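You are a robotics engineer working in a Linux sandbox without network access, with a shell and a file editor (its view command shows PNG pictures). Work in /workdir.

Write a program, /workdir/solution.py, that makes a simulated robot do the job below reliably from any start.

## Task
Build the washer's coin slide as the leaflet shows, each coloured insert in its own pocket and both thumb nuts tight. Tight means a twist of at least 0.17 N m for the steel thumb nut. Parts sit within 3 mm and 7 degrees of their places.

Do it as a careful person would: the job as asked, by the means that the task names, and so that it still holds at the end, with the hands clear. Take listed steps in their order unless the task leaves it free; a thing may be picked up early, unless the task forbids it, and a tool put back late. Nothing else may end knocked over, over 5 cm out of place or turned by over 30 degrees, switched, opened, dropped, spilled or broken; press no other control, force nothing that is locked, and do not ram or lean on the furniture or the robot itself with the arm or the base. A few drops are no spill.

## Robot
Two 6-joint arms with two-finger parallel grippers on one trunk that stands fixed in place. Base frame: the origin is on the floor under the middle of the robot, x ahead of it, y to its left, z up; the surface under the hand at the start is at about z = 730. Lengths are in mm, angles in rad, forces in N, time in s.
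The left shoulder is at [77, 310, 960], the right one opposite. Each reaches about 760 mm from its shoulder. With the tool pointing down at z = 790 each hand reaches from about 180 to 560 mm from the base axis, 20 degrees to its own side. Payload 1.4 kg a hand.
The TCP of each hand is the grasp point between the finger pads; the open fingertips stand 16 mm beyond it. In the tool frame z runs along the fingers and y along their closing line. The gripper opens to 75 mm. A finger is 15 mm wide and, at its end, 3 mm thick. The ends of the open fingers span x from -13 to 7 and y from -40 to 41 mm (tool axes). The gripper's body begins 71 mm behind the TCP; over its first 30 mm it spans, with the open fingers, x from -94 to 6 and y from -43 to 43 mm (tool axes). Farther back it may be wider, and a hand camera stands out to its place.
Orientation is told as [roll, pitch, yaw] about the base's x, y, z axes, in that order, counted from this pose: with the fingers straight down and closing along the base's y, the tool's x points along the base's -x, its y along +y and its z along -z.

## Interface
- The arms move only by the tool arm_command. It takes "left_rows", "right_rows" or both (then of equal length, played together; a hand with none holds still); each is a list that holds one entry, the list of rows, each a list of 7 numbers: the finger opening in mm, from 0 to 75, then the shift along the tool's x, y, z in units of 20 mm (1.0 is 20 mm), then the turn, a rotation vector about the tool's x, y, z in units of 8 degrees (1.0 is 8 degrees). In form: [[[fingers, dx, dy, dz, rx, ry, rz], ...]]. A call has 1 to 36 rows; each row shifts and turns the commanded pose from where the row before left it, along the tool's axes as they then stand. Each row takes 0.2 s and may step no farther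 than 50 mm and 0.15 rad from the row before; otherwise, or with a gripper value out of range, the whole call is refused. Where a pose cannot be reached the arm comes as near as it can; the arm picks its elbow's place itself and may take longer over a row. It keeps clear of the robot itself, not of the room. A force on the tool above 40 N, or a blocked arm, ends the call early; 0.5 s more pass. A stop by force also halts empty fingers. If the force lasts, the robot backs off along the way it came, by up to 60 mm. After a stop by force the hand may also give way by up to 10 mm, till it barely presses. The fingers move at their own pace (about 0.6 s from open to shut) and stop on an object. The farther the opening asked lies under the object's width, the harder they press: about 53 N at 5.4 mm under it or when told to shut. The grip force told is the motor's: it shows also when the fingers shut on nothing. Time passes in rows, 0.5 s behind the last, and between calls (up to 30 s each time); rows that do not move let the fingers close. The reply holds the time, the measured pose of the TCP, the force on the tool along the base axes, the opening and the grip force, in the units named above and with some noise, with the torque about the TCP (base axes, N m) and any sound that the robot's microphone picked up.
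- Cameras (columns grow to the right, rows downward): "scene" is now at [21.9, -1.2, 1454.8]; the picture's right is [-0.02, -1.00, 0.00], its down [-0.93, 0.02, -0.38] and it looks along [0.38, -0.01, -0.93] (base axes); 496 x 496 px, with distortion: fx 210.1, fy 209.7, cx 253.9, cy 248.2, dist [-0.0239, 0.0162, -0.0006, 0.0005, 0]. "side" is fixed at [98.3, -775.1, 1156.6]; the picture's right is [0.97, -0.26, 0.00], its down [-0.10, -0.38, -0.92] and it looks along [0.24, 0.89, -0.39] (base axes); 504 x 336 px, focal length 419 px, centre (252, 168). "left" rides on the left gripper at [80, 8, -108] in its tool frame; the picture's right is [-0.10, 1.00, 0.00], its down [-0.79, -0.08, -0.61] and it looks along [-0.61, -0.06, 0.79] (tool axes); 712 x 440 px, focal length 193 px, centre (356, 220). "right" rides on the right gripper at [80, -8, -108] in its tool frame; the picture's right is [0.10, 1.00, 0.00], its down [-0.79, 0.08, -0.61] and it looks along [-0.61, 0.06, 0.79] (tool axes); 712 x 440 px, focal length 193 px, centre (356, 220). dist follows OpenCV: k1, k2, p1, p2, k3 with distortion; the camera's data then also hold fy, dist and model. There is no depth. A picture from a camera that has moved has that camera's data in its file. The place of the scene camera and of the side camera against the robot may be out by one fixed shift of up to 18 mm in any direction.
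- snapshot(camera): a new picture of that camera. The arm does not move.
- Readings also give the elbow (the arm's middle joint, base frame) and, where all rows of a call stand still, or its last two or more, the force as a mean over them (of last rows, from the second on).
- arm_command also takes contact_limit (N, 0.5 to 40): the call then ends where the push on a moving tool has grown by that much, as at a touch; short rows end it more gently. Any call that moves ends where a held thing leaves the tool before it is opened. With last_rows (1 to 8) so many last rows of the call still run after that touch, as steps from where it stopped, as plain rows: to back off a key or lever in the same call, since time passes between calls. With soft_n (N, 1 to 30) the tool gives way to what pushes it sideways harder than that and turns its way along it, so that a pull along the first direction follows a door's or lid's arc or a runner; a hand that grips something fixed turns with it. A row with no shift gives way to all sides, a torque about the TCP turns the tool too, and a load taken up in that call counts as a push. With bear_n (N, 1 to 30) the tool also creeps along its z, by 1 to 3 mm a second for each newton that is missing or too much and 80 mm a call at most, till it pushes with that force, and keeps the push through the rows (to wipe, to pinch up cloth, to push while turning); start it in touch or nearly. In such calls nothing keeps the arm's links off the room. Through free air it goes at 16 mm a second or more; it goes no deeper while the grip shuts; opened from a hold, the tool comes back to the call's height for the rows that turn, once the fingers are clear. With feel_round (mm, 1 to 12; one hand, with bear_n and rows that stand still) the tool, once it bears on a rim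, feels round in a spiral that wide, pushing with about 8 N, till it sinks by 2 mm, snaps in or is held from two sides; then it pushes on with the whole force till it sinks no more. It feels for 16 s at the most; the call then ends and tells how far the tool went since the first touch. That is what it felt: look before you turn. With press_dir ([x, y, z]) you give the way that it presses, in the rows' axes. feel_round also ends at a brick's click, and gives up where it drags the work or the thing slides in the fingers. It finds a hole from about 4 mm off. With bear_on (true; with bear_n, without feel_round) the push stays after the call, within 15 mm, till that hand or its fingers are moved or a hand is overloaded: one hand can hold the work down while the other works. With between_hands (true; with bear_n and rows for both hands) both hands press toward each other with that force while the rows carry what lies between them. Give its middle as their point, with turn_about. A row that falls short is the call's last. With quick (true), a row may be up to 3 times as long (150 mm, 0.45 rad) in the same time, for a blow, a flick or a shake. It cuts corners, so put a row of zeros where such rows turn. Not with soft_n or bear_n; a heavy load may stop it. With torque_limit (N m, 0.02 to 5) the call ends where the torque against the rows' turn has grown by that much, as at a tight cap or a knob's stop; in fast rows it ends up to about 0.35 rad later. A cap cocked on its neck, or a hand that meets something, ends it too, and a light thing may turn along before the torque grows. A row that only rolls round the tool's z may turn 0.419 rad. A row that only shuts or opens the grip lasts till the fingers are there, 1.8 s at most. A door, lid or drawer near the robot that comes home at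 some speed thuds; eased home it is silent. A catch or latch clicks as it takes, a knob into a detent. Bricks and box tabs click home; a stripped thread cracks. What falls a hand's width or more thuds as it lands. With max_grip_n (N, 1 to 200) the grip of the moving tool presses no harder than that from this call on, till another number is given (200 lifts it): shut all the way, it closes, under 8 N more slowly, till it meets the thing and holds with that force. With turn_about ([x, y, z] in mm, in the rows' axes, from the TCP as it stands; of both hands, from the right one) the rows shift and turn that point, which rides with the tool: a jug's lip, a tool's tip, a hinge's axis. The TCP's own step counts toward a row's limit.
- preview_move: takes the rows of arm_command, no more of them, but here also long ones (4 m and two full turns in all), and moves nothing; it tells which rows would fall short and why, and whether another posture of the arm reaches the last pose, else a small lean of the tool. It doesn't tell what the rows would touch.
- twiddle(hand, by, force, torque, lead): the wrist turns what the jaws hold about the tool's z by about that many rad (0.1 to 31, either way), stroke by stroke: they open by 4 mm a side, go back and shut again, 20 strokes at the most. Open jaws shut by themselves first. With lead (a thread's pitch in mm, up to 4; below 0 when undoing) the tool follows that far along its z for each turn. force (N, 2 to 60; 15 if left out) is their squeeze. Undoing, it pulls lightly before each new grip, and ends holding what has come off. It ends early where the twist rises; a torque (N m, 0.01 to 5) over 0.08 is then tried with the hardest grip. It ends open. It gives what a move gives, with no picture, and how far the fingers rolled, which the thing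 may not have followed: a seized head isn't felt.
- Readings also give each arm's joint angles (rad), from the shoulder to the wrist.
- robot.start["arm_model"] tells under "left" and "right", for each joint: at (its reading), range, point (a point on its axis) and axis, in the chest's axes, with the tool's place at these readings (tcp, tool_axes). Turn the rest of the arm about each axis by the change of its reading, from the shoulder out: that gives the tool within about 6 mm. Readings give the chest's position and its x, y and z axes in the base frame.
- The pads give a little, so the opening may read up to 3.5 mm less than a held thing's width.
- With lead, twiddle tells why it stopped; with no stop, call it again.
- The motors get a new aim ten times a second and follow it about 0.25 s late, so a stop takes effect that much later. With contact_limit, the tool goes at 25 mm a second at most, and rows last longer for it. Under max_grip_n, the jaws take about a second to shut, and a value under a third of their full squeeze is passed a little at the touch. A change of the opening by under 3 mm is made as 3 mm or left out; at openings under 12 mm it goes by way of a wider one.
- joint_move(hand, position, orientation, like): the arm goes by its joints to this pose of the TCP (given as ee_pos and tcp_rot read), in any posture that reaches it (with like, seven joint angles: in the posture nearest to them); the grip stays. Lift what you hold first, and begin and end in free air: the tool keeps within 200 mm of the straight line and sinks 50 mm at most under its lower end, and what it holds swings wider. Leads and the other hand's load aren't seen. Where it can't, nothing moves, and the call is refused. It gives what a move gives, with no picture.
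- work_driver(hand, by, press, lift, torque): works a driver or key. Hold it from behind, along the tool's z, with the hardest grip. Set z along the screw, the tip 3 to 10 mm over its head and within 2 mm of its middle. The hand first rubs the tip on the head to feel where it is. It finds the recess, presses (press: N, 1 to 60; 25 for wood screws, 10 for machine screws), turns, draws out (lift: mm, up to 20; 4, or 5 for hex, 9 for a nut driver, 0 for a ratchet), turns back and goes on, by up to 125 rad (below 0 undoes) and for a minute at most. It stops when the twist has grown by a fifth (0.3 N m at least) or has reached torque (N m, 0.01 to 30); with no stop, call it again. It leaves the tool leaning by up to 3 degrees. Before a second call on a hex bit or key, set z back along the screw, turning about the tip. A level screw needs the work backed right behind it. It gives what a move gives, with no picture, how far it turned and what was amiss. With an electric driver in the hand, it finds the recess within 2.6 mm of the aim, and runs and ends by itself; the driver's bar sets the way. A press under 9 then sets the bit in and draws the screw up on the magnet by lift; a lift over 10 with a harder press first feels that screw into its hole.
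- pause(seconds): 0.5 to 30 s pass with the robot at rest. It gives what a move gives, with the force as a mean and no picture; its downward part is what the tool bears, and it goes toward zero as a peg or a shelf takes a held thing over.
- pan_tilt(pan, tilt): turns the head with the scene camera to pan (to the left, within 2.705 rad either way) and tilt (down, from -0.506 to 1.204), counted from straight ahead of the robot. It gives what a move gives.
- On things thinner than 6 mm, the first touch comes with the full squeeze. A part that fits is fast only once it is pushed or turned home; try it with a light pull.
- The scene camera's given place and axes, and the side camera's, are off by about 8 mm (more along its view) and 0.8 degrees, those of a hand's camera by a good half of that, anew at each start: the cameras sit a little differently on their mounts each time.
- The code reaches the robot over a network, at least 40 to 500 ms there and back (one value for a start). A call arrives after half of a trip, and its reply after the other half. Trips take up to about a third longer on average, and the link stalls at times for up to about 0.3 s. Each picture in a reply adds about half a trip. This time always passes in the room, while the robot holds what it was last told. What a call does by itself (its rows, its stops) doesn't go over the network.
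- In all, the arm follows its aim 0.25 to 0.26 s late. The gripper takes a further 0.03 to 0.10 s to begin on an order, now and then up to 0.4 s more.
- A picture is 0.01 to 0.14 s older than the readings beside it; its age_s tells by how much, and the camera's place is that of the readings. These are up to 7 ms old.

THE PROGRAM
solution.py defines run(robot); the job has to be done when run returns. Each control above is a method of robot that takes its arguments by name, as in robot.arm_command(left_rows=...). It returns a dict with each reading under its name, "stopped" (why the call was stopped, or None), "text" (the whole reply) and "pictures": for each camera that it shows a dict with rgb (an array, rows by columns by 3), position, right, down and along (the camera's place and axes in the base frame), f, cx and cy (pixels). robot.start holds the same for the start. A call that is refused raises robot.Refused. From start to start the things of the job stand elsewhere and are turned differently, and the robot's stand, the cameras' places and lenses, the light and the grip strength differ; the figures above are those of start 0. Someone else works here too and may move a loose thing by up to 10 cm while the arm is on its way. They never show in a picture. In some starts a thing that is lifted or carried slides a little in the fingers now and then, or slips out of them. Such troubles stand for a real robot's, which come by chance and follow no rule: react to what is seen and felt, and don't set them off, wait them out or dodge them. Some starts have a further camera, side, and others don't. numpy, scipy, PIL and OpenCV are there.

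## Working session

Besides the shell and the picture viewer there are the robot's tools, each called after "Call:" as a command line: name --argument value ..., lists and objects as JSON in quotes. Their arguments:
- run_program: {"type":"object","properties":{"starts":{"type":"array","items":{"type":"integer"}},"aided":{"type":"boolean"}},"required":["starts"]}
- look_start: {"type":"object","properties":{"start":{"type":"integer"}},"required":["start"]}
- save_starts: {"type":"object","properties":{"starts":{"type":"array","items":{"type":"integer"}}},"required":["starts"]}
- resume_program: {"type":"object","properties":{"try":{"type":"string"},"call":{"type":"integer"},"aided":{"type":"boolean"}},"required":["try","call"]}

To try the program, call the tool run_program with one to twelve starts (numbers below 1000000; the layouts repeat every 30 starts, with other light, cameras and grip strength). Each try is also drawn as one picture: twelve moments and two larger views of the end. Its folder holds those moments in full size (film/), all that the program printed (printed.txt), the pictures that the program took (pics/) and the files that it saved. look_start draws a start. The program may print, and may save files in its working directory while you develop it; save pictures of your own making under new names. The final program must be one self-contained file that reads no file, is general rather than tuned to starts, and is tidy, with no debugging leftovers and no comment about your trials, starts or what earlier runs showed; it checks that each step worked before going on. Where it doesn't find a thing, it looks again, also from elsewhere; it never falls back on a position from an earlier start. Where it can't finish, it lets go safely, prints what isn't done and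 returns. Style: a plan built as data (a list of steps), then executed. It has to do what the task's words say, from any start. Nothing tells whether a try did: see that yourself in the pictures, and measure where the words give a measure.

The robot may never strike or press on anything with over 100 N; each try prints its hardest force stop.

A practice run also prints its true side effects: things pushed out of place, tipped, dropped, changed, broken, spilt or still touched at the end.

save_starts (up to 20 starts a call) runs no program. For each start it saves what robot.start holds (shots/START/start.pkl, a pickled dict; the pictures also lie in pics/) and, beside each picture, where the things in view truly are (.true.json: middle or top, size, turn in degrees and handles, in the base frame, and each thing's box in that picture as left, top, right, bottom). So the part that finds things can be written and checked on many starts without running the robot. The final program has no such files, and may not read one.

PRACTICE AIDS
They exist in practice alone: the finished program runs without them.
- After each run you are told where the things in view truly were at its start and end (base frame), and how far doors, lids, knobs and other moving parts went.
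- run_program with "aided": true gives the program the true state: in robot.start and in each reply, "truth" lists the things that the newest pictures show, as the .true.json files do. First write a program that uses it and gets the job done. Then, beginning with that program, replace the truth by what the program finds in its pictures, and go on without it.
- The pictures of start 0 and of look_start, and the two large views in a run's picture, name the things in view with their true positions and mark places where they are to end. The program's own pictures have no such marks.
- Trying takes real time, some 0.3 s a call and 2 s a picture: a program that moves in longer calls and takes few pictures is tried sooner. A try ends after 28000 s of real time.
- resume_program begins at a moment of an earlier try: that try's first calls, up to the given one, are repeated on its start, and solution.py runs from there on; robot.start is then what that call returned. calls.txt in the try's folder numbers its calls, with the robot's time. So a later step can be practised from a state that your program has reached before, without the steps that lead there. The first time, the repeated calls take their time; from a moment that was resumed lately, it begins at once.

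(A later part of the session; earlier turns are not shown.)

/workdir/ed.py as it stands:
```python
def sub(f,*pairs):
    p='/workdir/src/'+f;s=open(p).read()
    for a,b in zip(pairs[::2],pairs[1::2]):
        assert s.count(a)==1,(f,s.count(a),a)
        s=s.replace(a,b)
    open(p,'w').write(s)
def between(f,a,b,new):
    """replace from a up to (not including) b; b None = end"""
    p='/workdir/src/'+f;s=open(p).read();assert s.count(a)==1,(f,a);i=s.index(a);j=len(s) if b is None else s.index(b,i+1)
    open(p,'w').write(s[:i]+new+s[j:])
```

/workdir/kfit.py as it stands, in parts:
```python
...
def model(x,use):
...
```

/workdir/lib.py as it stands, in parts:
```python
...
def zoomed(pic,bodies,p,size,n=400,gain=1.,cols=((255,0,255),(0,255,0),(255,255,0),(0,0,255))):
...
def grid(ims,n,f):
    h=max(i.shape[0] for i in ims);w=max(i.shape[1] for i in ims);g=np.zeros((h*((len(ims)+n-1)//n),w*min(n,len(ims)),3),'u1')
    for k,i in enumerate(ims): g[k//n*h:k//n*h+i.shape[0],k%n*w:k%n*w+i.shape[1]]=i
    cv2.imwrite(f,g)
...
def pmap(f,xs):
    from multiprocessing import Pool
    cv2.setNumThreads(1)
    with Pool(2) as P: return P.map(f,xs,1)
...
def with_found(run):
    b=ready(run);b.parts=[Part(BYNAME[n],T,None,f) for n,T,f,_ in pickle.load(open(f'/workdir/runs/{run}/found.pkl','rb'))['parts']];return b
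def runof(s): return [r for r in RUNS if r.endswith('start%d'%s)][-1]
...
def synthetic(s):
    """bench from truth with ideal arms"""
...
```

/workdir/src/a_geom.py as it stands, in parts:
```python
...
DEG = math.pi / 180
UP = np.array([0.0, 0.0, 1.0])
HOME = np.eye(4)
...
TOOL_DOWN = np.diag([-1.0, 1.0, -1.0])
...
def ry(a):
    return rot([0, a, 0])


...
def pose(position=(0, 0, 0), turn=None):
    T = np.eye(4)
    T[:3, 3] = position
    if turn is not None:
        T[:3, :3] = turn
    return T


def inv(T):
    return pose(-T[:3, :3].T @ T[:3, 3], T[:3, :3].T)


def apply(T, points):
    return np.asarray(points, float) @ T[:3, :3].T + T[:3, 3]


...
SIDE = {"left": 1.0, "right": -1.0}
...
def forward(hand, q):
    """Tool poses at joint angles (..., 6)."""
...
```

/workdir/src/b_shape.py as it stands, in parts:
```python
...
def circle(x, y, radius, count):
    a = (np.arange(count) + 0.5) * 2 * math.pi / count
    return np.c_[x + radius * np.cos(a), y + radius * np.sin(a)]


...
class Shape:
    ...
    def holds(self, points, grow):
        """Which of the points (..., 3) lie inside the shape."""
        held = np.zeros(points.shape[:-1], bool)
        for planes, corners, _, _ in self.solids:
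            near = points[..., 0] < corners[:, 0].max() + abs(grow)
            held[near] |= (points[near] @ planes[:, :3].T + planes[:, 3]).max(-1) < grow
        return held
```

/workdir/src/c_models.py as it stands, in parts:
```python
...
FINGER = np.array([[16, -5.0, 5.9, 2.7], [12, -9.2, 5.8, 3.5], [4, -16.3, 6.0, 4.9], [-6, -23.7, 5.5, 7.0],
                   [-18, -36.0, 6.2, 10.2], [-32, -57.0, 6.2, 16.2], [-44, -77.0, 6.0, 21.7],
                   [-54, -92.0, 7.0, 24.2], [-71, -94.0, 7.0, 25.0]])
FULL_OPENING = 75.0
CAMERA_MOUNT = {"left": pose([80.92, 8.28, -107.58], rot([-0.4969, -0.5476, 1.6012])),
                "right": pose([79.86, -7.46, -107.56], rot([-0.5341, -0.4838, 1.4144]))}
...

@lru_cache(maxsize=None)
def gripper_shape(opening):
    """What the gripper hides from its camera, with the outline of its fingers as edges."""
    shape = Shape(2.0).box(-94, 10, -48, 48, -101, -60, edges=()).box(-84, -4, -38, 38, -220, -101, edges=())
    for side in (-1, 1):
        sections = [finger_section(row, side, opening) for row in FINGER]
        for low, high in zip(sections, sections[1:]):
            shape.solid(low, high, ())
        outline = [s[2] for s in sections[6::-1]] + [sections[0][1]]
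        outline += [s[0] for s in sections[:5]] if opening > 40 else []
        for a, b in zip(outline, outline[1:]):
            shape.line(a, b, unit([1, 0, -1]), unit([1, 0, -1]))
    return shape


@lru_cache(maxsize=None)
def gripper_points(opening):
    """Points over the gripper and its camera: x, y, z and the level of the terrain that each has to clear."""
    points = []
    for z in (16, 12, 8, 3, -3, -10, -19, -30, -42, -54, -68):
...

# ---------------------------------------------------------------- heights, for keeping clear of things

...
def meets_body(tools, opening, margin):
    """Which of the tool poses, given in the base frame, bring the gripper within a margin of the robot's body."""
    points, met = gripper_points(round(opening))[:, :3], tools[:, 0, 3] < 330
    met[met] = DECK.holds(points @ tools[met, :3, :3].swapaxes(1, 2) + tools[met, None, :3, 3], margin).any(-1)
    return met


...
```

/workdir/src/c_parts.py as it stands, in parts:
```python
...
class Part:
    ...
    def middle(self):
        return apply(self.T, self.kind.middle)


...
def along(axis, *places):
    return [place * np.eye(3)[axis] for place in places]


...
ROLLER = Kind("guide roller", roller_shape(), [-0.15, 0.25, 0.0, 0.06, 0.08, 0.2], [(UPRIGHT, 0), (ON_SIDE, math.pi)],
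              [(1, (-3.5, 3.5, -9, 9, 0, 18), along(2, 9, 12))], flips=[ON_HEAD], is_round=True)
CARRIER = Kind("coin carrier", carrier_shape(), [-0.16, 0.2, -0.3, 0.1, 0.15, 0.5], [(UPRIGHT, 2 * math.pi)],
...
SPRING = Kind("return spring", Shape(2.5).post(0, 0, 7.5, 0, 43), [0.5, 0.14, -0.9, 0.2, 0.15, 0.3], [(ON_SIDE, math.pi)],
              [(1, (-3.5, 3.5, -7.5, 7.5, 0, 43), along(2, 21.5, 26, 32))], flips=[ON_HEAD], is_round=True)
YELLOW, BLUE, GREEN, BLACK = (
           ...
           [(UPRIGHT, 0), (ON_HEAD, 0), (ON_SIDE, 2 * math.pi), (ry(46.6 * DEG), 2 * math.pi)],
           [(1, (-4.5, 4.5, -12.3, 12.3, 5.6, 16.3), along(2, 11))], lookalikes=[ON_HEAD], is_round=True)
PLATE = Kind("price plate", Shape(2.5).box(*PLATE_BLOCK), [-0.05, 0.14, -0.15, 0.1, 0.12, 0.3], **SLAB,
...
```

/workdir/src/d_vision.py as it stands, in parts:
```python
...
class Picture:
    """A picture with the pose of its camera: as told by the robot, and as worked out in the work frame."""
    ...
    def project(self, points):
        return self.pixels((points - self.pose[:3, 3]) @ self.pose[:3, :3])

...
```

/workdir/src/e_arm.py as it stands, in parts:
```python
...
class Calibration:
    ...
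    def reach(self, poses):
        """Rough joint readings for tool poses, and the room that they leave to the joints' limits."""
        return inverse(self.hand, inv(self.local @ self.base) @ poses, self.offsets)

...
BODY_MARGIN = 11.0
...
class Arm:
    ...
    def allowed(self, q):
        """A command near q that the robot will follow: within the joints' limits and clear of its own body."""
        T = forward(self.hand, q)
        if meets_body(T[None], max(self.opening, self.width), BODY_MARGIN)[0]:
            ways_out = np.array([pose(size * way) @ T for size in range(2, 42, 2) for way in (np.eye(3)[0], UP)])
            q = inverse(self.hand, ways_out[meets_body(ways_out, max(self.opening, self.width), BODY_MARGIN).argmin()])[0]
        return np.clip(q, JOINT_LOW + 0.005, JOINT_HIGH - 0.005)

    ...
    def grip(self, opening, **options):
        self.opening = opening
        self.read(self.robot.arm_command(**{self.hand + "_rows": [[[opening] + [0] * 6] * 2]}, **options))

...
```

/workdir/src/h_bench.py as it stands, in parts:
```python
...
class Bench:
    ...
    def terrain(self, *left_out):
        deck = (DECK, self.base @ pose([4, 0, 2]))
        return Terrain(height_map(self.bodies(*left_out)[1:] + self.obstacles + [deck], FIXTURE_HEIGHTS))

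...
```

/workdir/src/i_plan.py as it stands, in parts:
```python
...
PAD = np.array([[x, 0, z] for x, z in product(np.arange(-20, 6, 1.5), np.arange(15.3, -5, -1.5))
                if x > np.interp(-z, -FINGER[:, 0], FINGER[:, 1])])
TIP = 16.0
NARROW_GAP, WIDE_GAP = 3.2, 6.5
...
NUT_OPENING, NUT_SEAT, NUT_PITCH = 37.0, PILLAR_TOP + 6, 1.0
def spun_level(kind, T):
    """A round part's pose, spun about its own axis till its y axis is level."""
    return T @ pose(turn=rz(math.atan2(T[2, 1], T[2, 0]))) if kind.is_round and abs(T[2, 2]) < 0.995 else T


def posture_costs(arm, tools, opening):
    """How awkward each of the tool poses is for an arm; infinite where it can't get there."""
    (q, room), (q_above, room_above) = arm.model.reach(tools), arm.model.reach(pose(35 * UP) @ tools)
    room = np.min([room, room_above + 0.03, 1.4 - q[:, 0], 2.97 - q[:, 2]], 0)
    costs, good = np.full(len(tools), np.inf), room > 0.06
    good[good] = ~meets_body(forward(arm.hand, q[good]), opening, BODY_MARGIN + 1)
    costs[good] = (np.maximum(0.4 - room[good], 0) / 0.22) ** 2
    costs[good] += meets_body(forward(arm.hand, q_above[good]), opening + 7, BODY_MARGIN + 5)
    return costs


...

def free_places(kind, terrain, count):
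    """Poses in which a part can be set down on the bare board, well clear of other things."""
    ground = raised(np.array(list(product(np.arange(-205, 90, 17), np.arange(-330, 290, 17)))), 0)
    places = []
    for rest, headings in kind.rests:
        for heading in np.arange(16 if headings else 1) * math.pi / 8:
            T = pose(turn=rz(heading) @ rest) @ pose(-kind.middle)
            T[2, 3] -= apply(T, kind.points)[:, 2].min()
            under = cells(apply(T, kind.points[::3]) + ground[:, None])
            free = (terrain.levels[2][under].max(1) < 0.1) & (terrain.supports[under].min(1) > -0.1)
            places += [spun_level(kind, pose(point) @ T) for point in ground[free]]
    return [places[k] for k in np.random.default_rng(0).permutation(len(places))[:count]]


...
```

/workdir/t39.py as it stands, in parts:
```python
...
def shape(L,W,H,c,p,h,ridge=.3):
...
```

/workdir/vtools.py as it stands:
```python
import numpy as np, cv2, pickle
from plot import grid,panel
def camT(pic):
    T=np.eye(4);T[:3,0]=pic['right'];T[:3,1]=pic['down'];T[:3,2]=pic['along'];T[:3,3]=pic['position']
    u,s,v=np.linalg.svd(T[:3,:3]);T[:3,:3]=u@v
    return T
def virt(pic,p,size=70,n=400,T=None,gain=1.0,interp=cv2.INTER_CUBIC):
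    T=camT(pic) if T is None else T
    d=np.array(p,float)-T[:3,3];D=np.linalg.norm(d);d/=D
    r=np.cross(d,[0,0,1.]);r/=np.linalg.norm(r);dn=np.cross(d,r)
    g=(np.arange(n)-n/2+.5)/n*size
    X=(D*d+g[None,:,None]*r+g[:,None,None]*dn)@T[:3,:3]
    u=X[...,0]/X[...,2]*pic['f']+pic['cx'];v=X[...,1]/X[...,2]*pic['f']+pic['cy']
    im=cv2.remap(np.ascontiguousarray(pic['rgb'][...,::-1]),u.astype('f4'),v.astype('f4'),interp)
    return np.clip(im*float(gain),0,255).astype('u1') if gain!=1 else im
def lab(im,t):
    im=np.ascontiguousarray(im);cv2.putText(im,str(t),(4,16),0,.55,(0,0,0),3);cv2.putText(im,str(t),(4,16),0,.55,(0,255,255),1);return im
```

View /workdir/v/a.png

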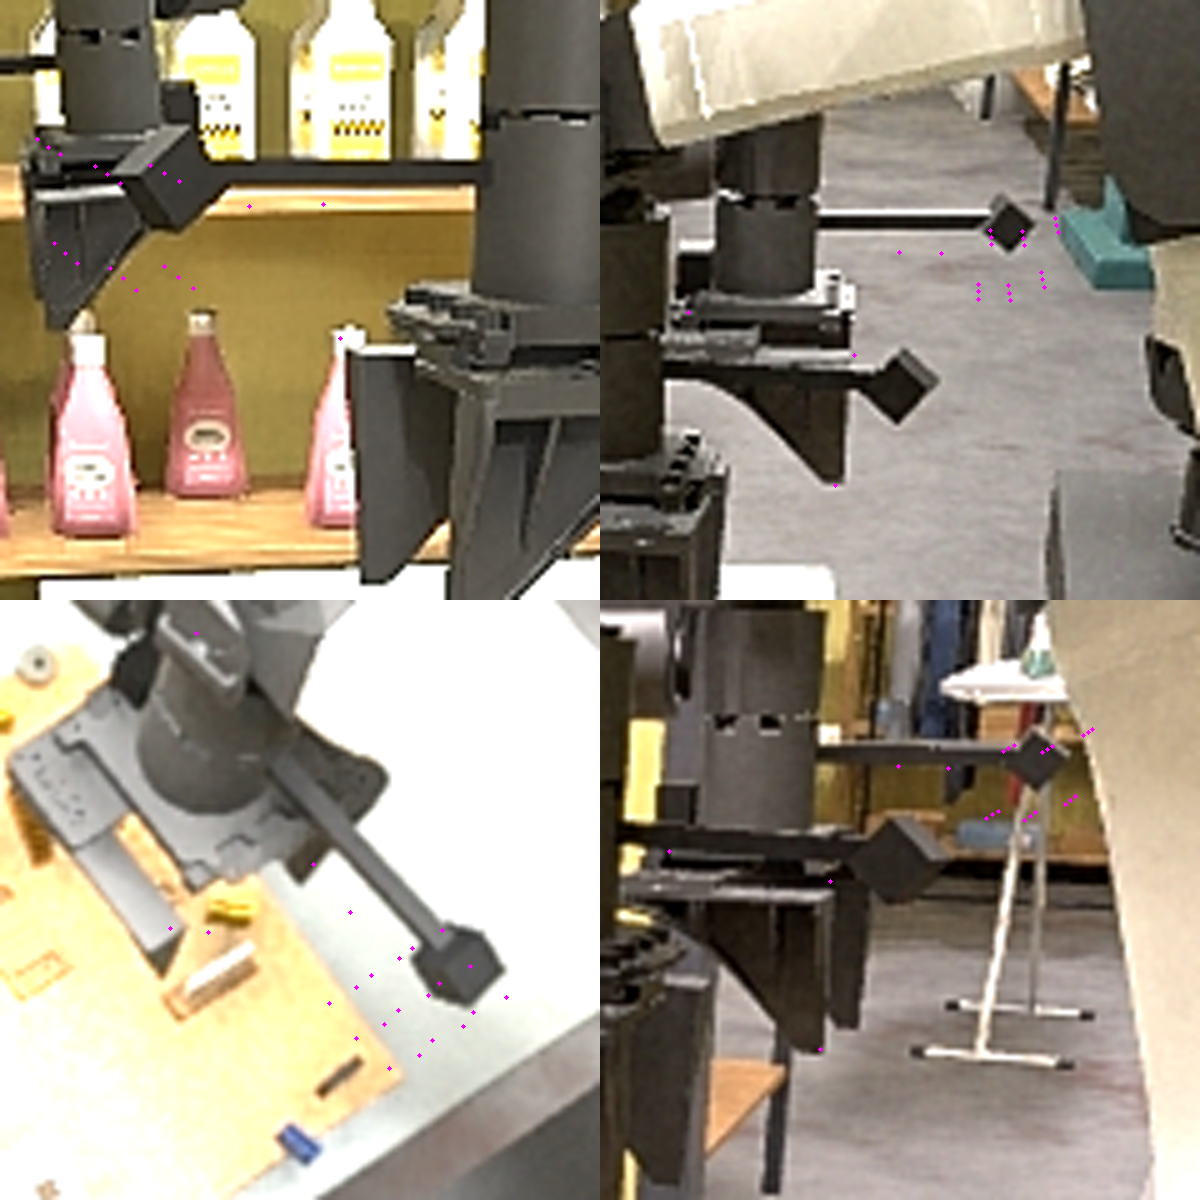

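```bash
cd /workdir && cat > t49.py <<'E'
from lib import *
ims=[]
for s in range(30):
    d=pickle.load(open(f'shots/{s}/start.pkl','rb'))
    if 'side' not in d['pictures']: continue
    for h in SIDE:
        p=Picture(d['pictures']['side']);p.pose=p.told
        T=pose(d[h+'_ee_pos'],Rotation.from_euler('xyz',d[h+'_tcp_rot']).as_matrix()@TOOL_DOWN)
        c=apply(T,[10,0,-70]);px=p.project(c);D=np.linalg.norm(c-p.pose[:3,3]);r=int(115*419/D)
        if not(r<px[0]<p.rgb.shape[1]-r and r<px[1]<p.rgb.shape[0]-r): continue
        z=400/(2*r);x0,y0=int(px[0]-r),int(px[1]-r);im=cv2.resize(np.clip(p.rgb[y0:y0+2*r,x0:x0+2*r,::-1]*1.8,0,255).astype('u1'),None,fx=z,fy=z,interpolation=cv2.INTER_CUBIC)
        # align by darkness of the finger+body silhouette
        g=cv2.GaussianBlur(p.rgb.astype('f').max(2),(0,0),.6)
        fing=[c_ for _,c_,_,_ in gripper_shape(75).solids[2:]]
        def sil(sh,bodies):
            m=np.zeros(im.shape[:2],'u1')
            for c_ in bodies: cv2.fillConvexPoly(m,cv2.convexHull(((p.project(apply(T,c_))+sh-[x0,y0]+.5)*z).astype('i')),1)
            return m
        G=im.astype('f').max(2);G=np.minimum(G,170)
        def sc(sh):
            m=sil(sh,fing);k=np.ones((9,9),'u1');return G[(cv2.dilate(m,k)-m)>0].mean()-G[(m-cv2.erode(m,k))>0].mean()
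        u=419/D;sh=max((np.array(v)*u for v in product(np.arange(-36,37,2),repeat=2)),key=sc)
        cube=apply(CAMERA_MOUNT[h],list(product((-11,11),(-11,11),(-36,-14))))
        for b_ in (fing,[cube]):
            cv2.drawContours(im,cv2.findContours(sil(sh,b_),cv2.RETR_LIST,cv2.CHAIN_APPROX_NONE)[0],-1,(255,0,255),1)
        ims.append((D,lab(im,f'{s} {h}')))
ims.sort(key=lambda x:x[0]);print(len(ims));grid([i for _,i in ims[:6]],3,'v/a.png')
E
python t49.py
```

```text
29
```

View /workdir/v/a.png

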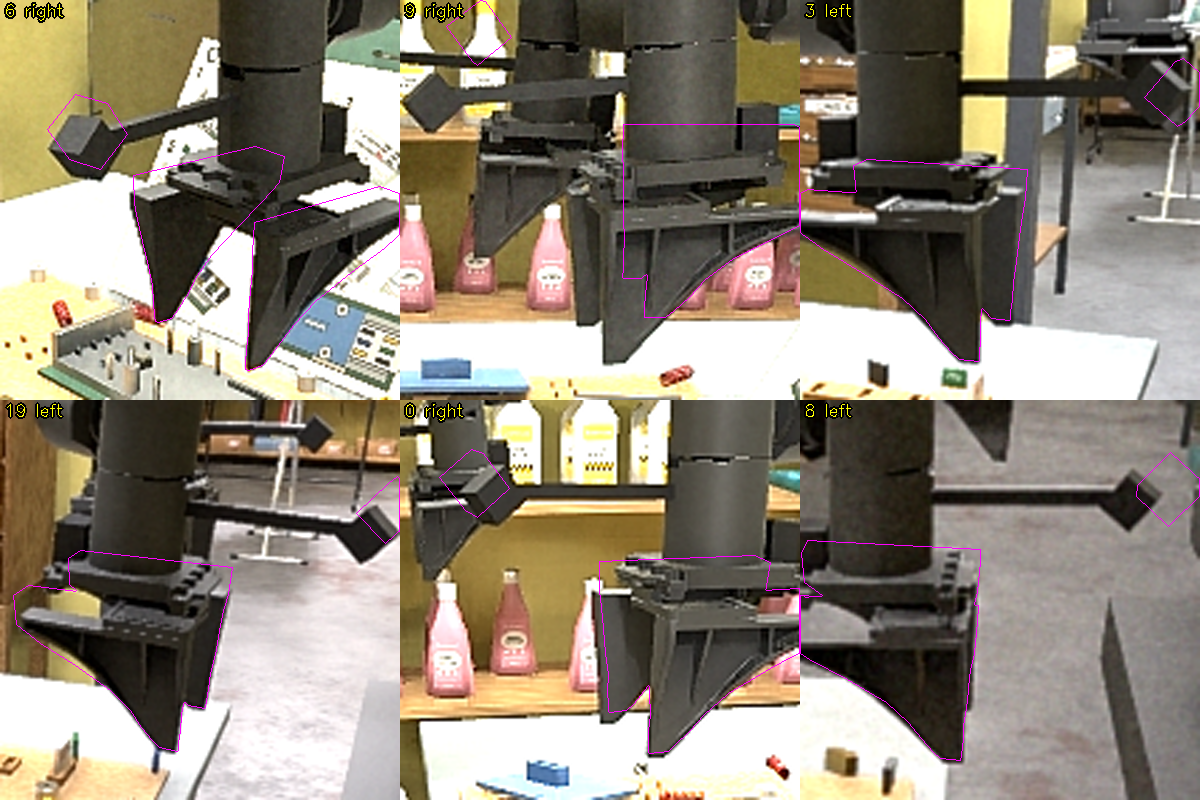

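```bash
cd /workdir && grep -n "gripper_points\|meets_body" src/*.py | cut -c1-170; cat src/b_shape.py | sed -n 1,110p
```

```text
src/c_models.py:83:def gripper_points(opening):
src/c_models.py:160:def meets_body(tools, opening, margin):
src/c_models.py:162:    points, met = gripper_points(round(opening))[:, :3], tools[:, 0, 3] < 330
src/e_arm.py:173:        if meets_body(T[None], max(self.opening, self.width), BODY_MARGIN)[0]:
src/e_arm.py:175:            q = inverse(self.hand, ways_out[meets_body(ways_out, max(self.opening, self.width), BODY_MARGIN).argmin()])[0]
src/e_arm.py:308:        points = gripper_points(round(self.width if self.held else max(self.opening, self.width)))
src/f_views.py:31:    good[good] = terrain.depth(poses[good], gripper_points(FULL_OPENING), 2) < -0.4 * lowest
src/i_plan.py:23:    good[good] = ~meets_body(forward(arm.hand, q[good]), opening, BODY_MARGIN + 1)
src/i_plan.py:25:    costs[good] += meets_body(forward(arm.hand, q_above[good]), opening + 7, BODY_MARGIN + 5)
src/i_plan.py:37:            body = gripper_points(width + 1)[:, :3]
src/i_plan.py:57:            k = k[terrain.depth(tools[k], gripper_points(width)[::9]) < 0]
src/i_plan.py:60:            tight = np.maximum(*(terrain.depth(tools[k], gripper_points(width + 2 * gap)) for gap in (0.5, NARROW_GAP)))
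src/i_plan.py:61:            cramped = [terrain.depth(tools[k], gripper_points(width + 2 * gap), 1) > 0 for gap in (NARROW_GAP, WIDE_GAP)]
src/i_plan.py:129:        worst = posture_costs(arm, tools, NUT_OPENING) + 0.5 * (terrain.depth(tools, gripper_points(NUT_OPENING), 1) > 0)
src/i_plan.py:130:        worst[terrain.depth(tools, gripper_points(NUT_OPENING)) > 0] = np.inf
src/j_work.py:68:        rise = max(terrain.depth(tool[None], gripper_points(round(arm.opening)), 2)[0], 0) + 7


# ---------------------------------------------------------------- shapes and their edges

FACES = 12


def rectangle(x0, x1, y0, y1):
    return np.array([[x0, y0], [x1, y0], [x1, y1], [x0, y1]], float)


def circle(x, y, radius, count):
    a = (np.arange(count) + 0.5) * 2 * math.pi / count
    return np.c_[x + radius * np.cos(a), y + radius * np.sin(a)]


def raised(outline, z):
    return np.c_[outline, np.full(len(outline), z)]


class Shape:
    """A rigid thing made of convex solids, with points sampled along the edges that a camera sees.

    A row of edges holds: point, tangent, length of edge per point, depth of its recess, two face normals."""

    def __init__(self, spacing):
        self.spacing = spacing
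        self.solids = []
        self.edges = np.zeros((0, 14))
        self.posts = np.zeros((0, 6))

    def steps(self, length, least=1):
        count = max(least, int(length / self.spacing + 0.77))
        return (np.arange(count)[:, None] + 0.5) / count

    def line(self, a, b, normal, other):
        length = np.linalg.norm(b - a)
        t = self.steps(length)
        rest = np.r_[(b - a) / length, length / len(t), 0, normal, other]
        self.edges = np.vstack([self.edges, np.c_[a + t * (b - a), np.tile(rest, (len(t), 1))]])

    def solid(self, low, high, edges=("low", "high", "side")):
        """The convex solid between two outlines."""
        corners, count = np.vstack([low, high]), len(low)
        middle = corners.mean(0)
        cap = np.cross(low[1] - low[0], low[2] - low[1])
        normals = unit(np.vstack([np.cross(np.roll(low, -1, 0) - low, high - low), cap, cap]))
        points = np.vstack([low, low[0], high[0]])
        normals *= np.sign(((points - middle) * normals).sum(1))[:, None]
        planes = np.c_[normals, -(normals * points).sum(1)]
        self.solids.append((planes, corners, middle, np.linalg.norm(corners - middle, axis=1).max()))
        for i, j in zip(range(count), np.roll(range(count), -1)):
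            if "low" in edges:
                self.line(low[i], low[j], normals[i], normals[count])
            if "high" in edges:
                self.line(high[i], high[j], normals[i], normals[count + 1])
            if "side" in edges:
                self.line(low[j], high[j], normals[i], normals[j])
        return self

    def box(self, x0, x1, y0, y1, z0, z1, chamfer=0.0, **options):
        """A box, whose foot may be chamfered."""
        outline, c = rectangle(x0, x1, y0, y1), chamfer
        if c:
            self.solid(raised(rectangle(x0 + c, x1 - c, y0 + c, y1 - c), z0), raised(outline, z0 + c),
                       ("low", "side"))
        return self.solid(raised(outline, z0 + c), raised(outline, z1), **options)

    def rim(self, x0, x1, y0, y1, z):
        """The outline of a pocket or a label in a level face."""
        points = raised(rectangle(x0, x1, y0, y1), z)
        for a, b in zip(points, np.roll(points, -1, 0)):
            self.line(a, b, UP, UP)
        return self

    def ring(self, x, y, radius, z, facing=1.0, outer=False, recess=0.0):
        count = len(self.steps(2 * math.pi * radius, 12))
        out, normal = raised(circle(0, 0, 1, count), 0), np.tile(facing * UP, (count, 1))
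        sizes = np.tile([2 * math.pi * radius / count, recess], (count, 1))
        rows = np.c_[[x, y, z] + radius * out, np.cross(UP, out), sizes, normal, out if outer else normal]
        self.edges = np.vstack([self.edges, rows])
        return self

    def post(self, x, y, radius, z0, z1):
        """An upright cylinder."""
        outline = circle(x, y, radius, FACES)
        self.solid(raised(outline, z0), raised(outline, z1), ())
        t = self.steps(z1 - z0).ravel()
        rows = [[x, y, z0 + s * (z1 - z0), radius, side, (z1 - z0) / len(t)] for s in t for side in (-1, 1)]
        self.posts = np.vstack([self.posts, rows])
        return self.ring(x, y, radius, z0, -1, outer=True).ring(x, y, radius, z1, 1, outer=True)

    def skin(self):
        """Points along the edges of all the solids, and across their undersides."""
        points = []
        for _, corners, _, _ in self.solids:
            low, high = np.split(corners, 2)
            for a, b in zip(np.vstack([low, high, low, low[:2]]),
                            np.vstack([np.roll(low, 1, 0), np.roll(high, 1, 0), high, low[len(low) // 2:][:2]])):
                points.append(np.linspace(a, b, int(np.linalg.norm(b - a) / (1.3 * self.spacing)) + 2))
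        return np.unique(np.vstack(points).round(2), axis=0)

    def seen_from(self, eye):
        """Point, tangent and length of each bit of edge that the shape shows to the eye."""
        e, p = self.edges, self.posts
        to_eye = unit(eye - e[:, :3])
        e = e[np.maximum((to_eye * e[:, 8:11]).sum(1), (to_eye * e[:, 11:14]).sum(1)) > 0.05]
        away = eye[:2] - p[:, :2]
        ratio = np.minimum(p[:, 3] / (np.hypot(*away.T) + 1e-9), 1)
        a = np.arctan2(away[:, 1], away[:, 0]) + p[:, 4] * np.arccos(ratio)
```

```bash
cd /workdir && cat exp_prev.py; ls runs/021*; cat runs/021*/printed.txt | cut -c1-260 | head -40; grep -l "021" t*.py
```

```text
def run(robot):
    a=Arm(robot,'right');a.recommand();out=[]
    T0=forward('right',a.command)
    for op in (20,75):
        a.grip(op)
        for y,(yaw,tilt),z in product((-120,-300),((0,0),(0,-.5),(1.5,0),(-1.0,-.5),(1.0,-.5)),(750,790,830)):
            P=[T0]+[pose([x,y,z],tool_turn(yaw,tilt)) for x in np.arange(290,147,-4)]
            rows=[np.r_[op,s[:3,3]/20,rotvec(s[:3,:3])/(8*DEG)].tolist() for s in (inv(p)@q for p,q in zip(P,P[1:]))]
            r=robot.preview_move(right_rows=[rows]);out.append((op,y,yaw,tilt,z,{k:v for k,v in r.items() if k!='pictures'}))
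    pickle.dump(out,open('prev.pkl','wb'))
calls.txt
film
film.png
pics
prev.pkl
printed.txt
solution.py
t41.py
```

```bash
cd /workdir && cat t41.py; python - <<'E'
from ed import *
between('c_models.py','@lru_cache(maxsize=None)\ndef gripper_points','# ---------------------------------------------------------------- heights','''@lru_cache(maxsize=None)
def gripper_points(opening, hand=None):
    """Points over the gripper, and over a hand's camera: x, y, z and the level of the terrain that each has to clear."""
    points = []
    for z in (16, 12, 8, 3, -3, -10, -19, -30, -42, -54, -68):
        back, front, thickness = (np.interp(-z, -FINGER[:, 0], FINGER[:, k]) for k in (1, 2, 3))
        level = 0 if z > -15 else 1
        across = np.linspace(back - 1, front + 0.5, 2 + int((front - back) / (7 + 8 * level)))
        for x, y, side in product(across, (0.8, thickness), (-1, 1)):
            points.append([x, side * (opening / 2 + y), z, level])
    points += [[x, y, z, 2] for x, y, z in product((-94, -69, -44, -19, 6), (-43, -15, 15, 43), (-71, -101))]
    points += [[x, y, z, 2] for (x, y), z in product(circle(-44, 0, 36, 8), (-130, -165, -200))]
    if hand:
        box = apply(CAMERA_MOUNT[hand], list(product((-11, 0, 11), (-11, 0, 11), (-5, -16, -27))))
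        points += [[*point, 1] for point in np.vstack([box, np.linspace([-10, 0, -115], box[-2], 8)])]
    return np.array(points)


''')
sub('c_models.py','def meets_body(tools, opening, margin):','def meets_body(hand, tools, opening, margin):','gripper_points(round(opening))[:, :3], tools','gripper_points(round(opening), hand)[:, :3], tools')
sub('e_arm.py','''        T = forward(self.hand, q)
        if meets_body(T[None], max(self.opening, self.width), BODY_MARGIN)[0]:''','''        T, opening = forward(self.hand, q), max(self.opening, self.width)
        if meets_body(self.hand, T[None], opening, BODY_MARGIN)[0]:''','meets_body(ways_out, max(self.opening, self.width), BODY_MARGIN)','meets_body(self.hand, ways_out, opening, BODY_MARGIN)','max(self.opening, self.width)))\n        if self.held','max(self.opening, self.width)), self.hand)\n        if self.held')
sub('f_views.py','gripper_points(FULL_OPENING)','gripper_points(FULL_OPENING, arm.hand)')
sub('j_work.py','gripper_points(round(arm.opening))','gripper_points(round(arm.opening), arm.hand)')
E
```

```text
from lib import *
import re
o=pickle.load(open('runs/021_start12/prev.pkl','rb'))
def dist(P,x0=155,z1=852):
    dx=P[:,0]-x0;dz=P[:,2]-z1
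    return np.where((dx<0)&(dz<0),np.maximum(dx,dz),np.hypot(np.maximum(dx,0),np.maximum(dz,0)))
for op,y,yaw,tilt,z,r in o:
    m=re.search(r'\(row (\d+): (.*?); short by (\S+)',r['text'])
    if not m: print(op,y,yaw,tilt,z,r['text'][:60]);continue
    x=290-4*(int(m[1])-2)
    G=gripper_points(op)[:,:3];P=apply(pose([x,y,z],tool_turn(yaw,tilt)),G);D=dist(P)
    print(op,y,yaw,tilt,z,'x',x,m[2][-16:],m[3],'d %.0f'%D.min(),G[D.argmin()].round())
```

```bash
cd /workdir && sed -i "s/gripper_points(op)/gripper_points(op,'right')/" t41.py && python t41.py | head -34
```

```text
20 -120 0 0 750 x 254 the robot's body 4.0 d 7 [  93.    2. -105.]
20 -120 0 0 790 x 170 the robot's body 5.0 d 8 [  8. -11. -54.]
20 -120 0 0 830 x 170 the robot's body 5.0 d 8 [  7. -11. -19.]
20 -120 0 -0.5 750 every row is in reach
20 -120 0 -0.5 790 x 170 the robot's body 3.0 d 2 [  6. -11.  16.]
20 -120 0 -0.5 830 x 178 the robot's body 3.0 d 10 [  6. -11.  16.]
20 -120 1.5 0 750 x 202 the robot's body 4.0 d 4 [  6.  43. -71.]
20 -120 1.5 0 790 x 198 the robot's body 7.0 d 8 [  8.  34. -54.]
20 -120 1.5 0 830 x 190 the robot's body 3.0 d 12 [  7.  25. -30.]
20 -120 -1.0 -0.5 750 x 182 the robot's body 5.0 d 6 [  6. -43. -71.]
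20 -120 -1.0 -0.5 790 x 182 the robot's body 5.0 d 7 [  6. -43. -71.]
20 -120 -1.0 -0.5 830 x 182 the robot's body 5.0 d 9 [  6. -13.  16.]
20 -120 1.0 -0.5 750 x 182 the robot's body 6.0 d 6 [  6.  43. -71.]
20 -120 1.0 -0.5 790 x 182 the robot's body 6.0 d 7 [  6.  43. -71.]
20 -120 1.0 -0.5 830 x 182 the robot's body 5.0 d 9 [ 6. 13. 16.]
20 -300 0 0 750 x 254 the robot's body 4.0 d 7 [  93.    2. -105.]
20 -300 0 0 790 x 202 the robot's body 7.0 d 40 [  8. -11. -54.]
20 -300 0 0 830 x 226 the robot's body 7.0 d 64 [  7. -11. -19.]
20 -300 0 -0.5 750 every row is in reach
20 -300 0 -0.5 790 x 166 the robot's body 7.0 d -2 [  6. -11.  16.]
20 -300 0 -0.5 830 x 178 the robot's body 3.0 d 10 [  6. -11.  16.]
20 -300 1.5 0 750 x 202 the robot's body 4.0 d 4 [  6.  43. -71.]
20 -300 1.5 0 790 x 198 the robot's body 6.0 d 8 [  8.  34. -54.]
20 -300 1.5 0 830 x 190 the robot's body 3.0 d 12 [  7.  25. -30.]
20 -300 -1.0 -0.5 750 x 182 the robot's body 5.0 d 6 [  6. -43. -71.]
20 -300 -1.0 -0.5 790 x 182 the robot's body 5.0 d 7 [  6. -43. -71.]
20 -300 -1.0 -0.5 830 x 182 the robot's body 5.0 d 9 [  6. -13.  16.]
20 -300 1.0 -0.5 750 x 182 the robot's body 6.0 d 6 [  6.  43. -71.]
20 -300 1.0 -0.5 790 x 182 the robot's body 6.0 d 7 [  6.  43. -71.]
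20 -300 1.0 -0.5 830 x 182 the robot's body 5.0 d 9 [ 6. 13. 16.]
75 -120 0 0 750 x 254 the robot's body 4.0 d 7 [  93.    2. -105.]
75 -120 0 0 790 x 170 the robot's body 5.0 d 8 [  8. -38. -54.]
75 -120 0 0 830 x 170 the robot's body 5.0 d 8 [  7. -38. -19.]
75 -120 0 -0.5 750 every row is in reach
```

```bash
cd /workdir && python - <<'E'
from ed import *
between('i_plan.py','def posture_costs','def free_places','''def posture_costs(arm, tools, opening, terrain):
    """How awkward each of the tool poses is for an arm and its camera; infinite where it can't get there."""
    (q, room), (q_above, room_above) = arm.model.reach(tools), arm.model.reach(pose(35 * UP) @ tools)
    room = np.min([room, room_above + 0.03, 1.4 - q[:, 0], 2.97 - q[:, 2]], 0)
    costs, good = np.full(len(tools), np.inf), room > 0.06
    camera = gripper_points(0, arm.hand)[len(gripper_points(0)):]
    good[good] = terrain.depth(tools[good], camera) < 0
    good[good] = ~meets_body(arm.hand, forward(arm.hand, q[good]), opening, BODY_MARGIN + 1)
    costs[good] = (np.maximum(0.4 - room[good], 0) / 0.22) ** 2 + (terrain.depth(tools[good], camera, 1) > -4)
    costs[good] += meets_body(arm.hand, forward(arm.hand, q_above[good]), opening + 7, BODY_MARGIN + 5)
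    return costs


def square_grasps(kind):
    """Tool pose in the part's frame, width and cost of each way to hold a part with the pads flat on it."""
    found = {}
    for axis, block, aims in kind.grips:
        low, high = np.reshape(block, (3, 2)).T
        width, y = high[axis] - low[axis], np.eye(3)[axis]
        body = gripper_points(width + 1)[:, :3]
        for sign, angle, depth, k in product((1, -1), np.arange(48) * 7.5 * DEG, (0, 2, 4, 6.5), range(len(aims))):
            turn = np.column_stack([sign * np.cross(y, np.roll(y, 1)), sign * y, np.roll(y, 1)]) @ ry(angle)
            G = pose(aims[k] + (depth - TIP) * turn[:, 2], turn)
            touch = apply(G, PAD)[np.all((apply(G, PAD) > low) & (apply(G, PAD) < high), 1)]
            key = min(np.round(kind.symmetries @ G + 1e-4, 1).reshape(-1, 16).tolist())
            if len(touch) > 11 and not kind.shape.holds(apply(G, body), 1).any():
                lever = np.cross(touch.mean(0) - [kind.balance, 0, 0], y)[2]
                cost = 22 / len(touch) + (0.1 * kind.weight * abs(lever) if kind.weight else 0.15 * k)
                found.setdefault(tuple(key), (G, width, cost + 0.5 * (depth < 3 and kind.is_round)))
    return list(found.values())


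def askew_grasps(part):
    """Like square grasps, but the pads meet the part at a slant: good enough to get it out of a corner."""
    kind, found = part.kind, []
    for turn in Rotation.random(40000, random_state=0).as_matrix():
        if turn[2, 2] < -0.5 and abs(turn[2, 1]) < 0.55:
            turn = part.T[:3, :3].T @ turn
            cosines = np.abs(turn[:, 1])
            cosines[1] = math.hypot(*cosines[:2]) if kind.is_round else cosines[1]
            axis, _, aims = max(kind.grips, key=lambda grip: cosines[grip[0]])
            if cosines[axis] > 0.86:
                G = pose(aims[0] + (3 - TIP) * turn[:, 2], turn)
                near = apply(inv(G), kind.points)
                width = 2 * math.ceil(np.abs(near[(np.abs(near[:, 0] + 6) < 16) & (near[:, 2] < TIP + 2), 1]).max())
                found.append((G, width, 30 * (1 - cosines[axis])))
    return found


class Grasps:
    """A table of ways to hold a part, each with its variants under the part's symmetries."""

    def __init__(self, grasps, symmetries):
        poses, self.widths, self.costs = (np.array(x) for x in zip(*grasps))
        self.variants = symmetries[:, None] @ poses

    def costs_at(self, T, arms, terrain):
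        """For each arm and grasp of a part at T: the cost, the variant to use and the gap to open beside the part."""
        variants, widths = self.variants.reshape(-1, 4, 4), np.tile(self.widths, len(self.variants))
        slant, down = variants[:, :3, 1] @ T[2, :3], variants[:, :3, 2] @ -T[2, :3]
        costs, gaps = np.full((len(arms), len(variants)), np.inf, np.float32), np.full(len(variants), NARROW_GAP)
        for width in np.unique(self.widths):
            k = np.flatnonzero((widths == width) & (down > 0.2) & (np.abs(slant) < 0.55))
            k = k[terrain.depth(T @ variants[k], gripper_points(width)[::9]) < 0]
            postures = np.array([posture_costs(arm, T @ variants[k], width + 2 * NARROW_GAP, terrain) for arm in arms])
            k, postures = k[postures.min(0) < 9], postures[:, postures.min(0) < 9]
            tools = T @ variants[k]
            tight = np.maximum(*(terrain.depth(tools, gripper_points(width + 2 * gap)) for gap in (0.5, NARROW_GAP)))
            cramped = [terrain.depth(tools, gripper_points(width + 2 * gap), 1) > 0 for gap in (NARROW_GAP, WIDE_GAP)]
            gaps[k] = np.where(cramped[1], NARROW_GAP, WIDE_GAP)
            postures += 1.2 * (1 - down[k]) + 6 * slant[k] ** 2 + 0.35 * (np.sum(cramped, 0) + np.maximum(tight + 2, 0))
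            costs[:, k] = np.where(tight < 0, postures, np.inf)
        costs, gaps = costs.reshape(len(arms), len(self.variants), -1), gaps.reshape(len(self.variants), -1)
        return costs.min(1), costs.argmin(1), np.take_along_axis(gaps, costs.argmin(1), 0)


@lru_cache(maxsize=None)
def grasps_of(kind):
    return Grasps(square_grasps(kind), kind.symmetries)


''')
sub('i_plan.py','posture_costs(arm, tools, NUT_OPENING) + 0.5 * (terrain.depth(tools, gripper_points(NUT_OPENING), 1) > 0)','posture_costs(arm, tools, NUT_OPENING, terrain)\n        worst += 0.5 * (terrain.depth(tools, gripper_points(NUT_OPENING), 1) > 0)')
sub('c_parts.py','[(1, (-3.5, 3.5, -9, 9, 0, 18), along(2, 9, 12))], flips','[(1, (-3.5, 3.5, -9, 9, 0, 18), along(2, 9, 12)), (2, (-7, 7, -7, 7, 0, 18), along(2, 9))],\n              flips',
'[(1, (-3.5, 3.5, -7.5, 7.5, 0, 43), along(2, 21.5, 26, 32))], flips','[(1, (-3.5, 3.5, -7.5, 7.5, 0, 43), along(2, 21.5, 26, 32)), (2, (-3, 3, -3, 3, 0, 43), along(2, 21.5))],\n              flips',
'along(2, 11))], lookalikes','along(2, 11)), (2, (-5, 5, -5, 5, 0, 16.3), along(2, 8.15))],\n           lookalikes')
E
cat > t48.py <<'E'
from lib import *
def go(s):
    b=with_found(runof(s)) if s<16 else synthetic(s)
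    for p in b.parts:
        c=grasps_of(p.kind).costs_at(spun_level(p.kind,p.T),b.arms,b.terrain(p))[0].min()
        if c>3.5:
            alone=grasps_of(p.kind).costs_at(spun_level(p.kind,p.T),b.arms,b.terrain(*b.parts))[0].min();t=time.time()
            g=Grasps(askew_grasps(p),HOME[None]);C=g.costs_at(p.T,b.arms,b.terrain(p))[0]+g.costs;a,j=np.unravel_index(C.argmin(),C.shape)
            print(s,round(c,1),'alone',round(alone,1),p.kind.name,p.middle().round(),apply(inv(b.base),p.middle()).round(),p.T[:3,2],'askew',np.isfinite(C).sum(),C.shape,C.min().round(1),'mis %.0f'%(math.acos(1-g.costs[j]/30)/DEG),(p.T@g.variants[0,j])[2,:3],round(time.time()-t,1),flush=True)
if __name__=='__main__': pmap(go,[int(x) for x in sys.argv[1:]] or range(30))
E
export OMP_NUM_THREADS=1 OPENBLAS_NUM_THREADS=1; time python t48.py
```

```text
3 inf alone inf black insert [104.  18.  14.] [638.   4. 754.] [-0. -0.  1.] askew 139 (2, 3663) 1.7 mis 14 [-0.69  0.22 -0.69] 0.2
11 inf alone 0.0 black insert [  -2. -376.   -6.] [ 533. -293.  734.] [-0.22 -0.98 -0.  ] askew 0 (2, 3682) inf mis 23 [-0.14  0.35 -0.93] 0.2
18 inf alone 0.5 yellow insert [125. -14.  -6.] [524.  -3. 734.] [ 1. -0.  0.] askew 0 (2, 3628) inf mis 26 [-0.05 -0.13 -0.99] 0.2
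22 inf alone inf black insert [ 105. -131.   14.] [684. -25. 754.] [0. 0. 1.] askew 32 (2, 3730) 3.9 mis 11 [-0.77 -0.18 -0.61] 0.2
26 inf alone inf return spring [-239.  167.   -3.] [193. 202. 737.] [-0.03 -1.    0.  ] askew 0 (2, 4421) inf mis 26 [-0.05 -0.13 -0.99] 0.2
real	0m24.598s
user	0m46.264s
sys	0m1.941s
```

```bash
cd /workdir && python - <<'E'
from ed import *
sub('c_parts.py','(2, (-3, 3, -3, 3, 0, 43), along(2, 21.5))]','\n               (2, (-6, 6, -6, 6, 0, 43), [(0, 0, 21.5), (3.5, 0, 21.5)])]','32)), \n','32)),\n')
E
export OMP_NUM_THREADS=1 OPENBLAS_NUM_THREADS=1; python t48.py 26 24; python - <<'E'
from lib import *
ims=[]
for s,c in ((26,[193,202,737]),(18,[524,-3,734]),(22,[684,-25,754]),(24,[649,229,737])):
    d=pickle.load(open(f'shots/{s}/start.pkl','rb'))
    for cam in ('left','right','side'):
        if cam in d['pictures']: ims.append(lab(zoomed(Picture(d['pictures'][cam]),[],c,200,250),f'{s} {cam}'))
grid(ims,5,'v/a.png')
E
```

```text
(no output)
```

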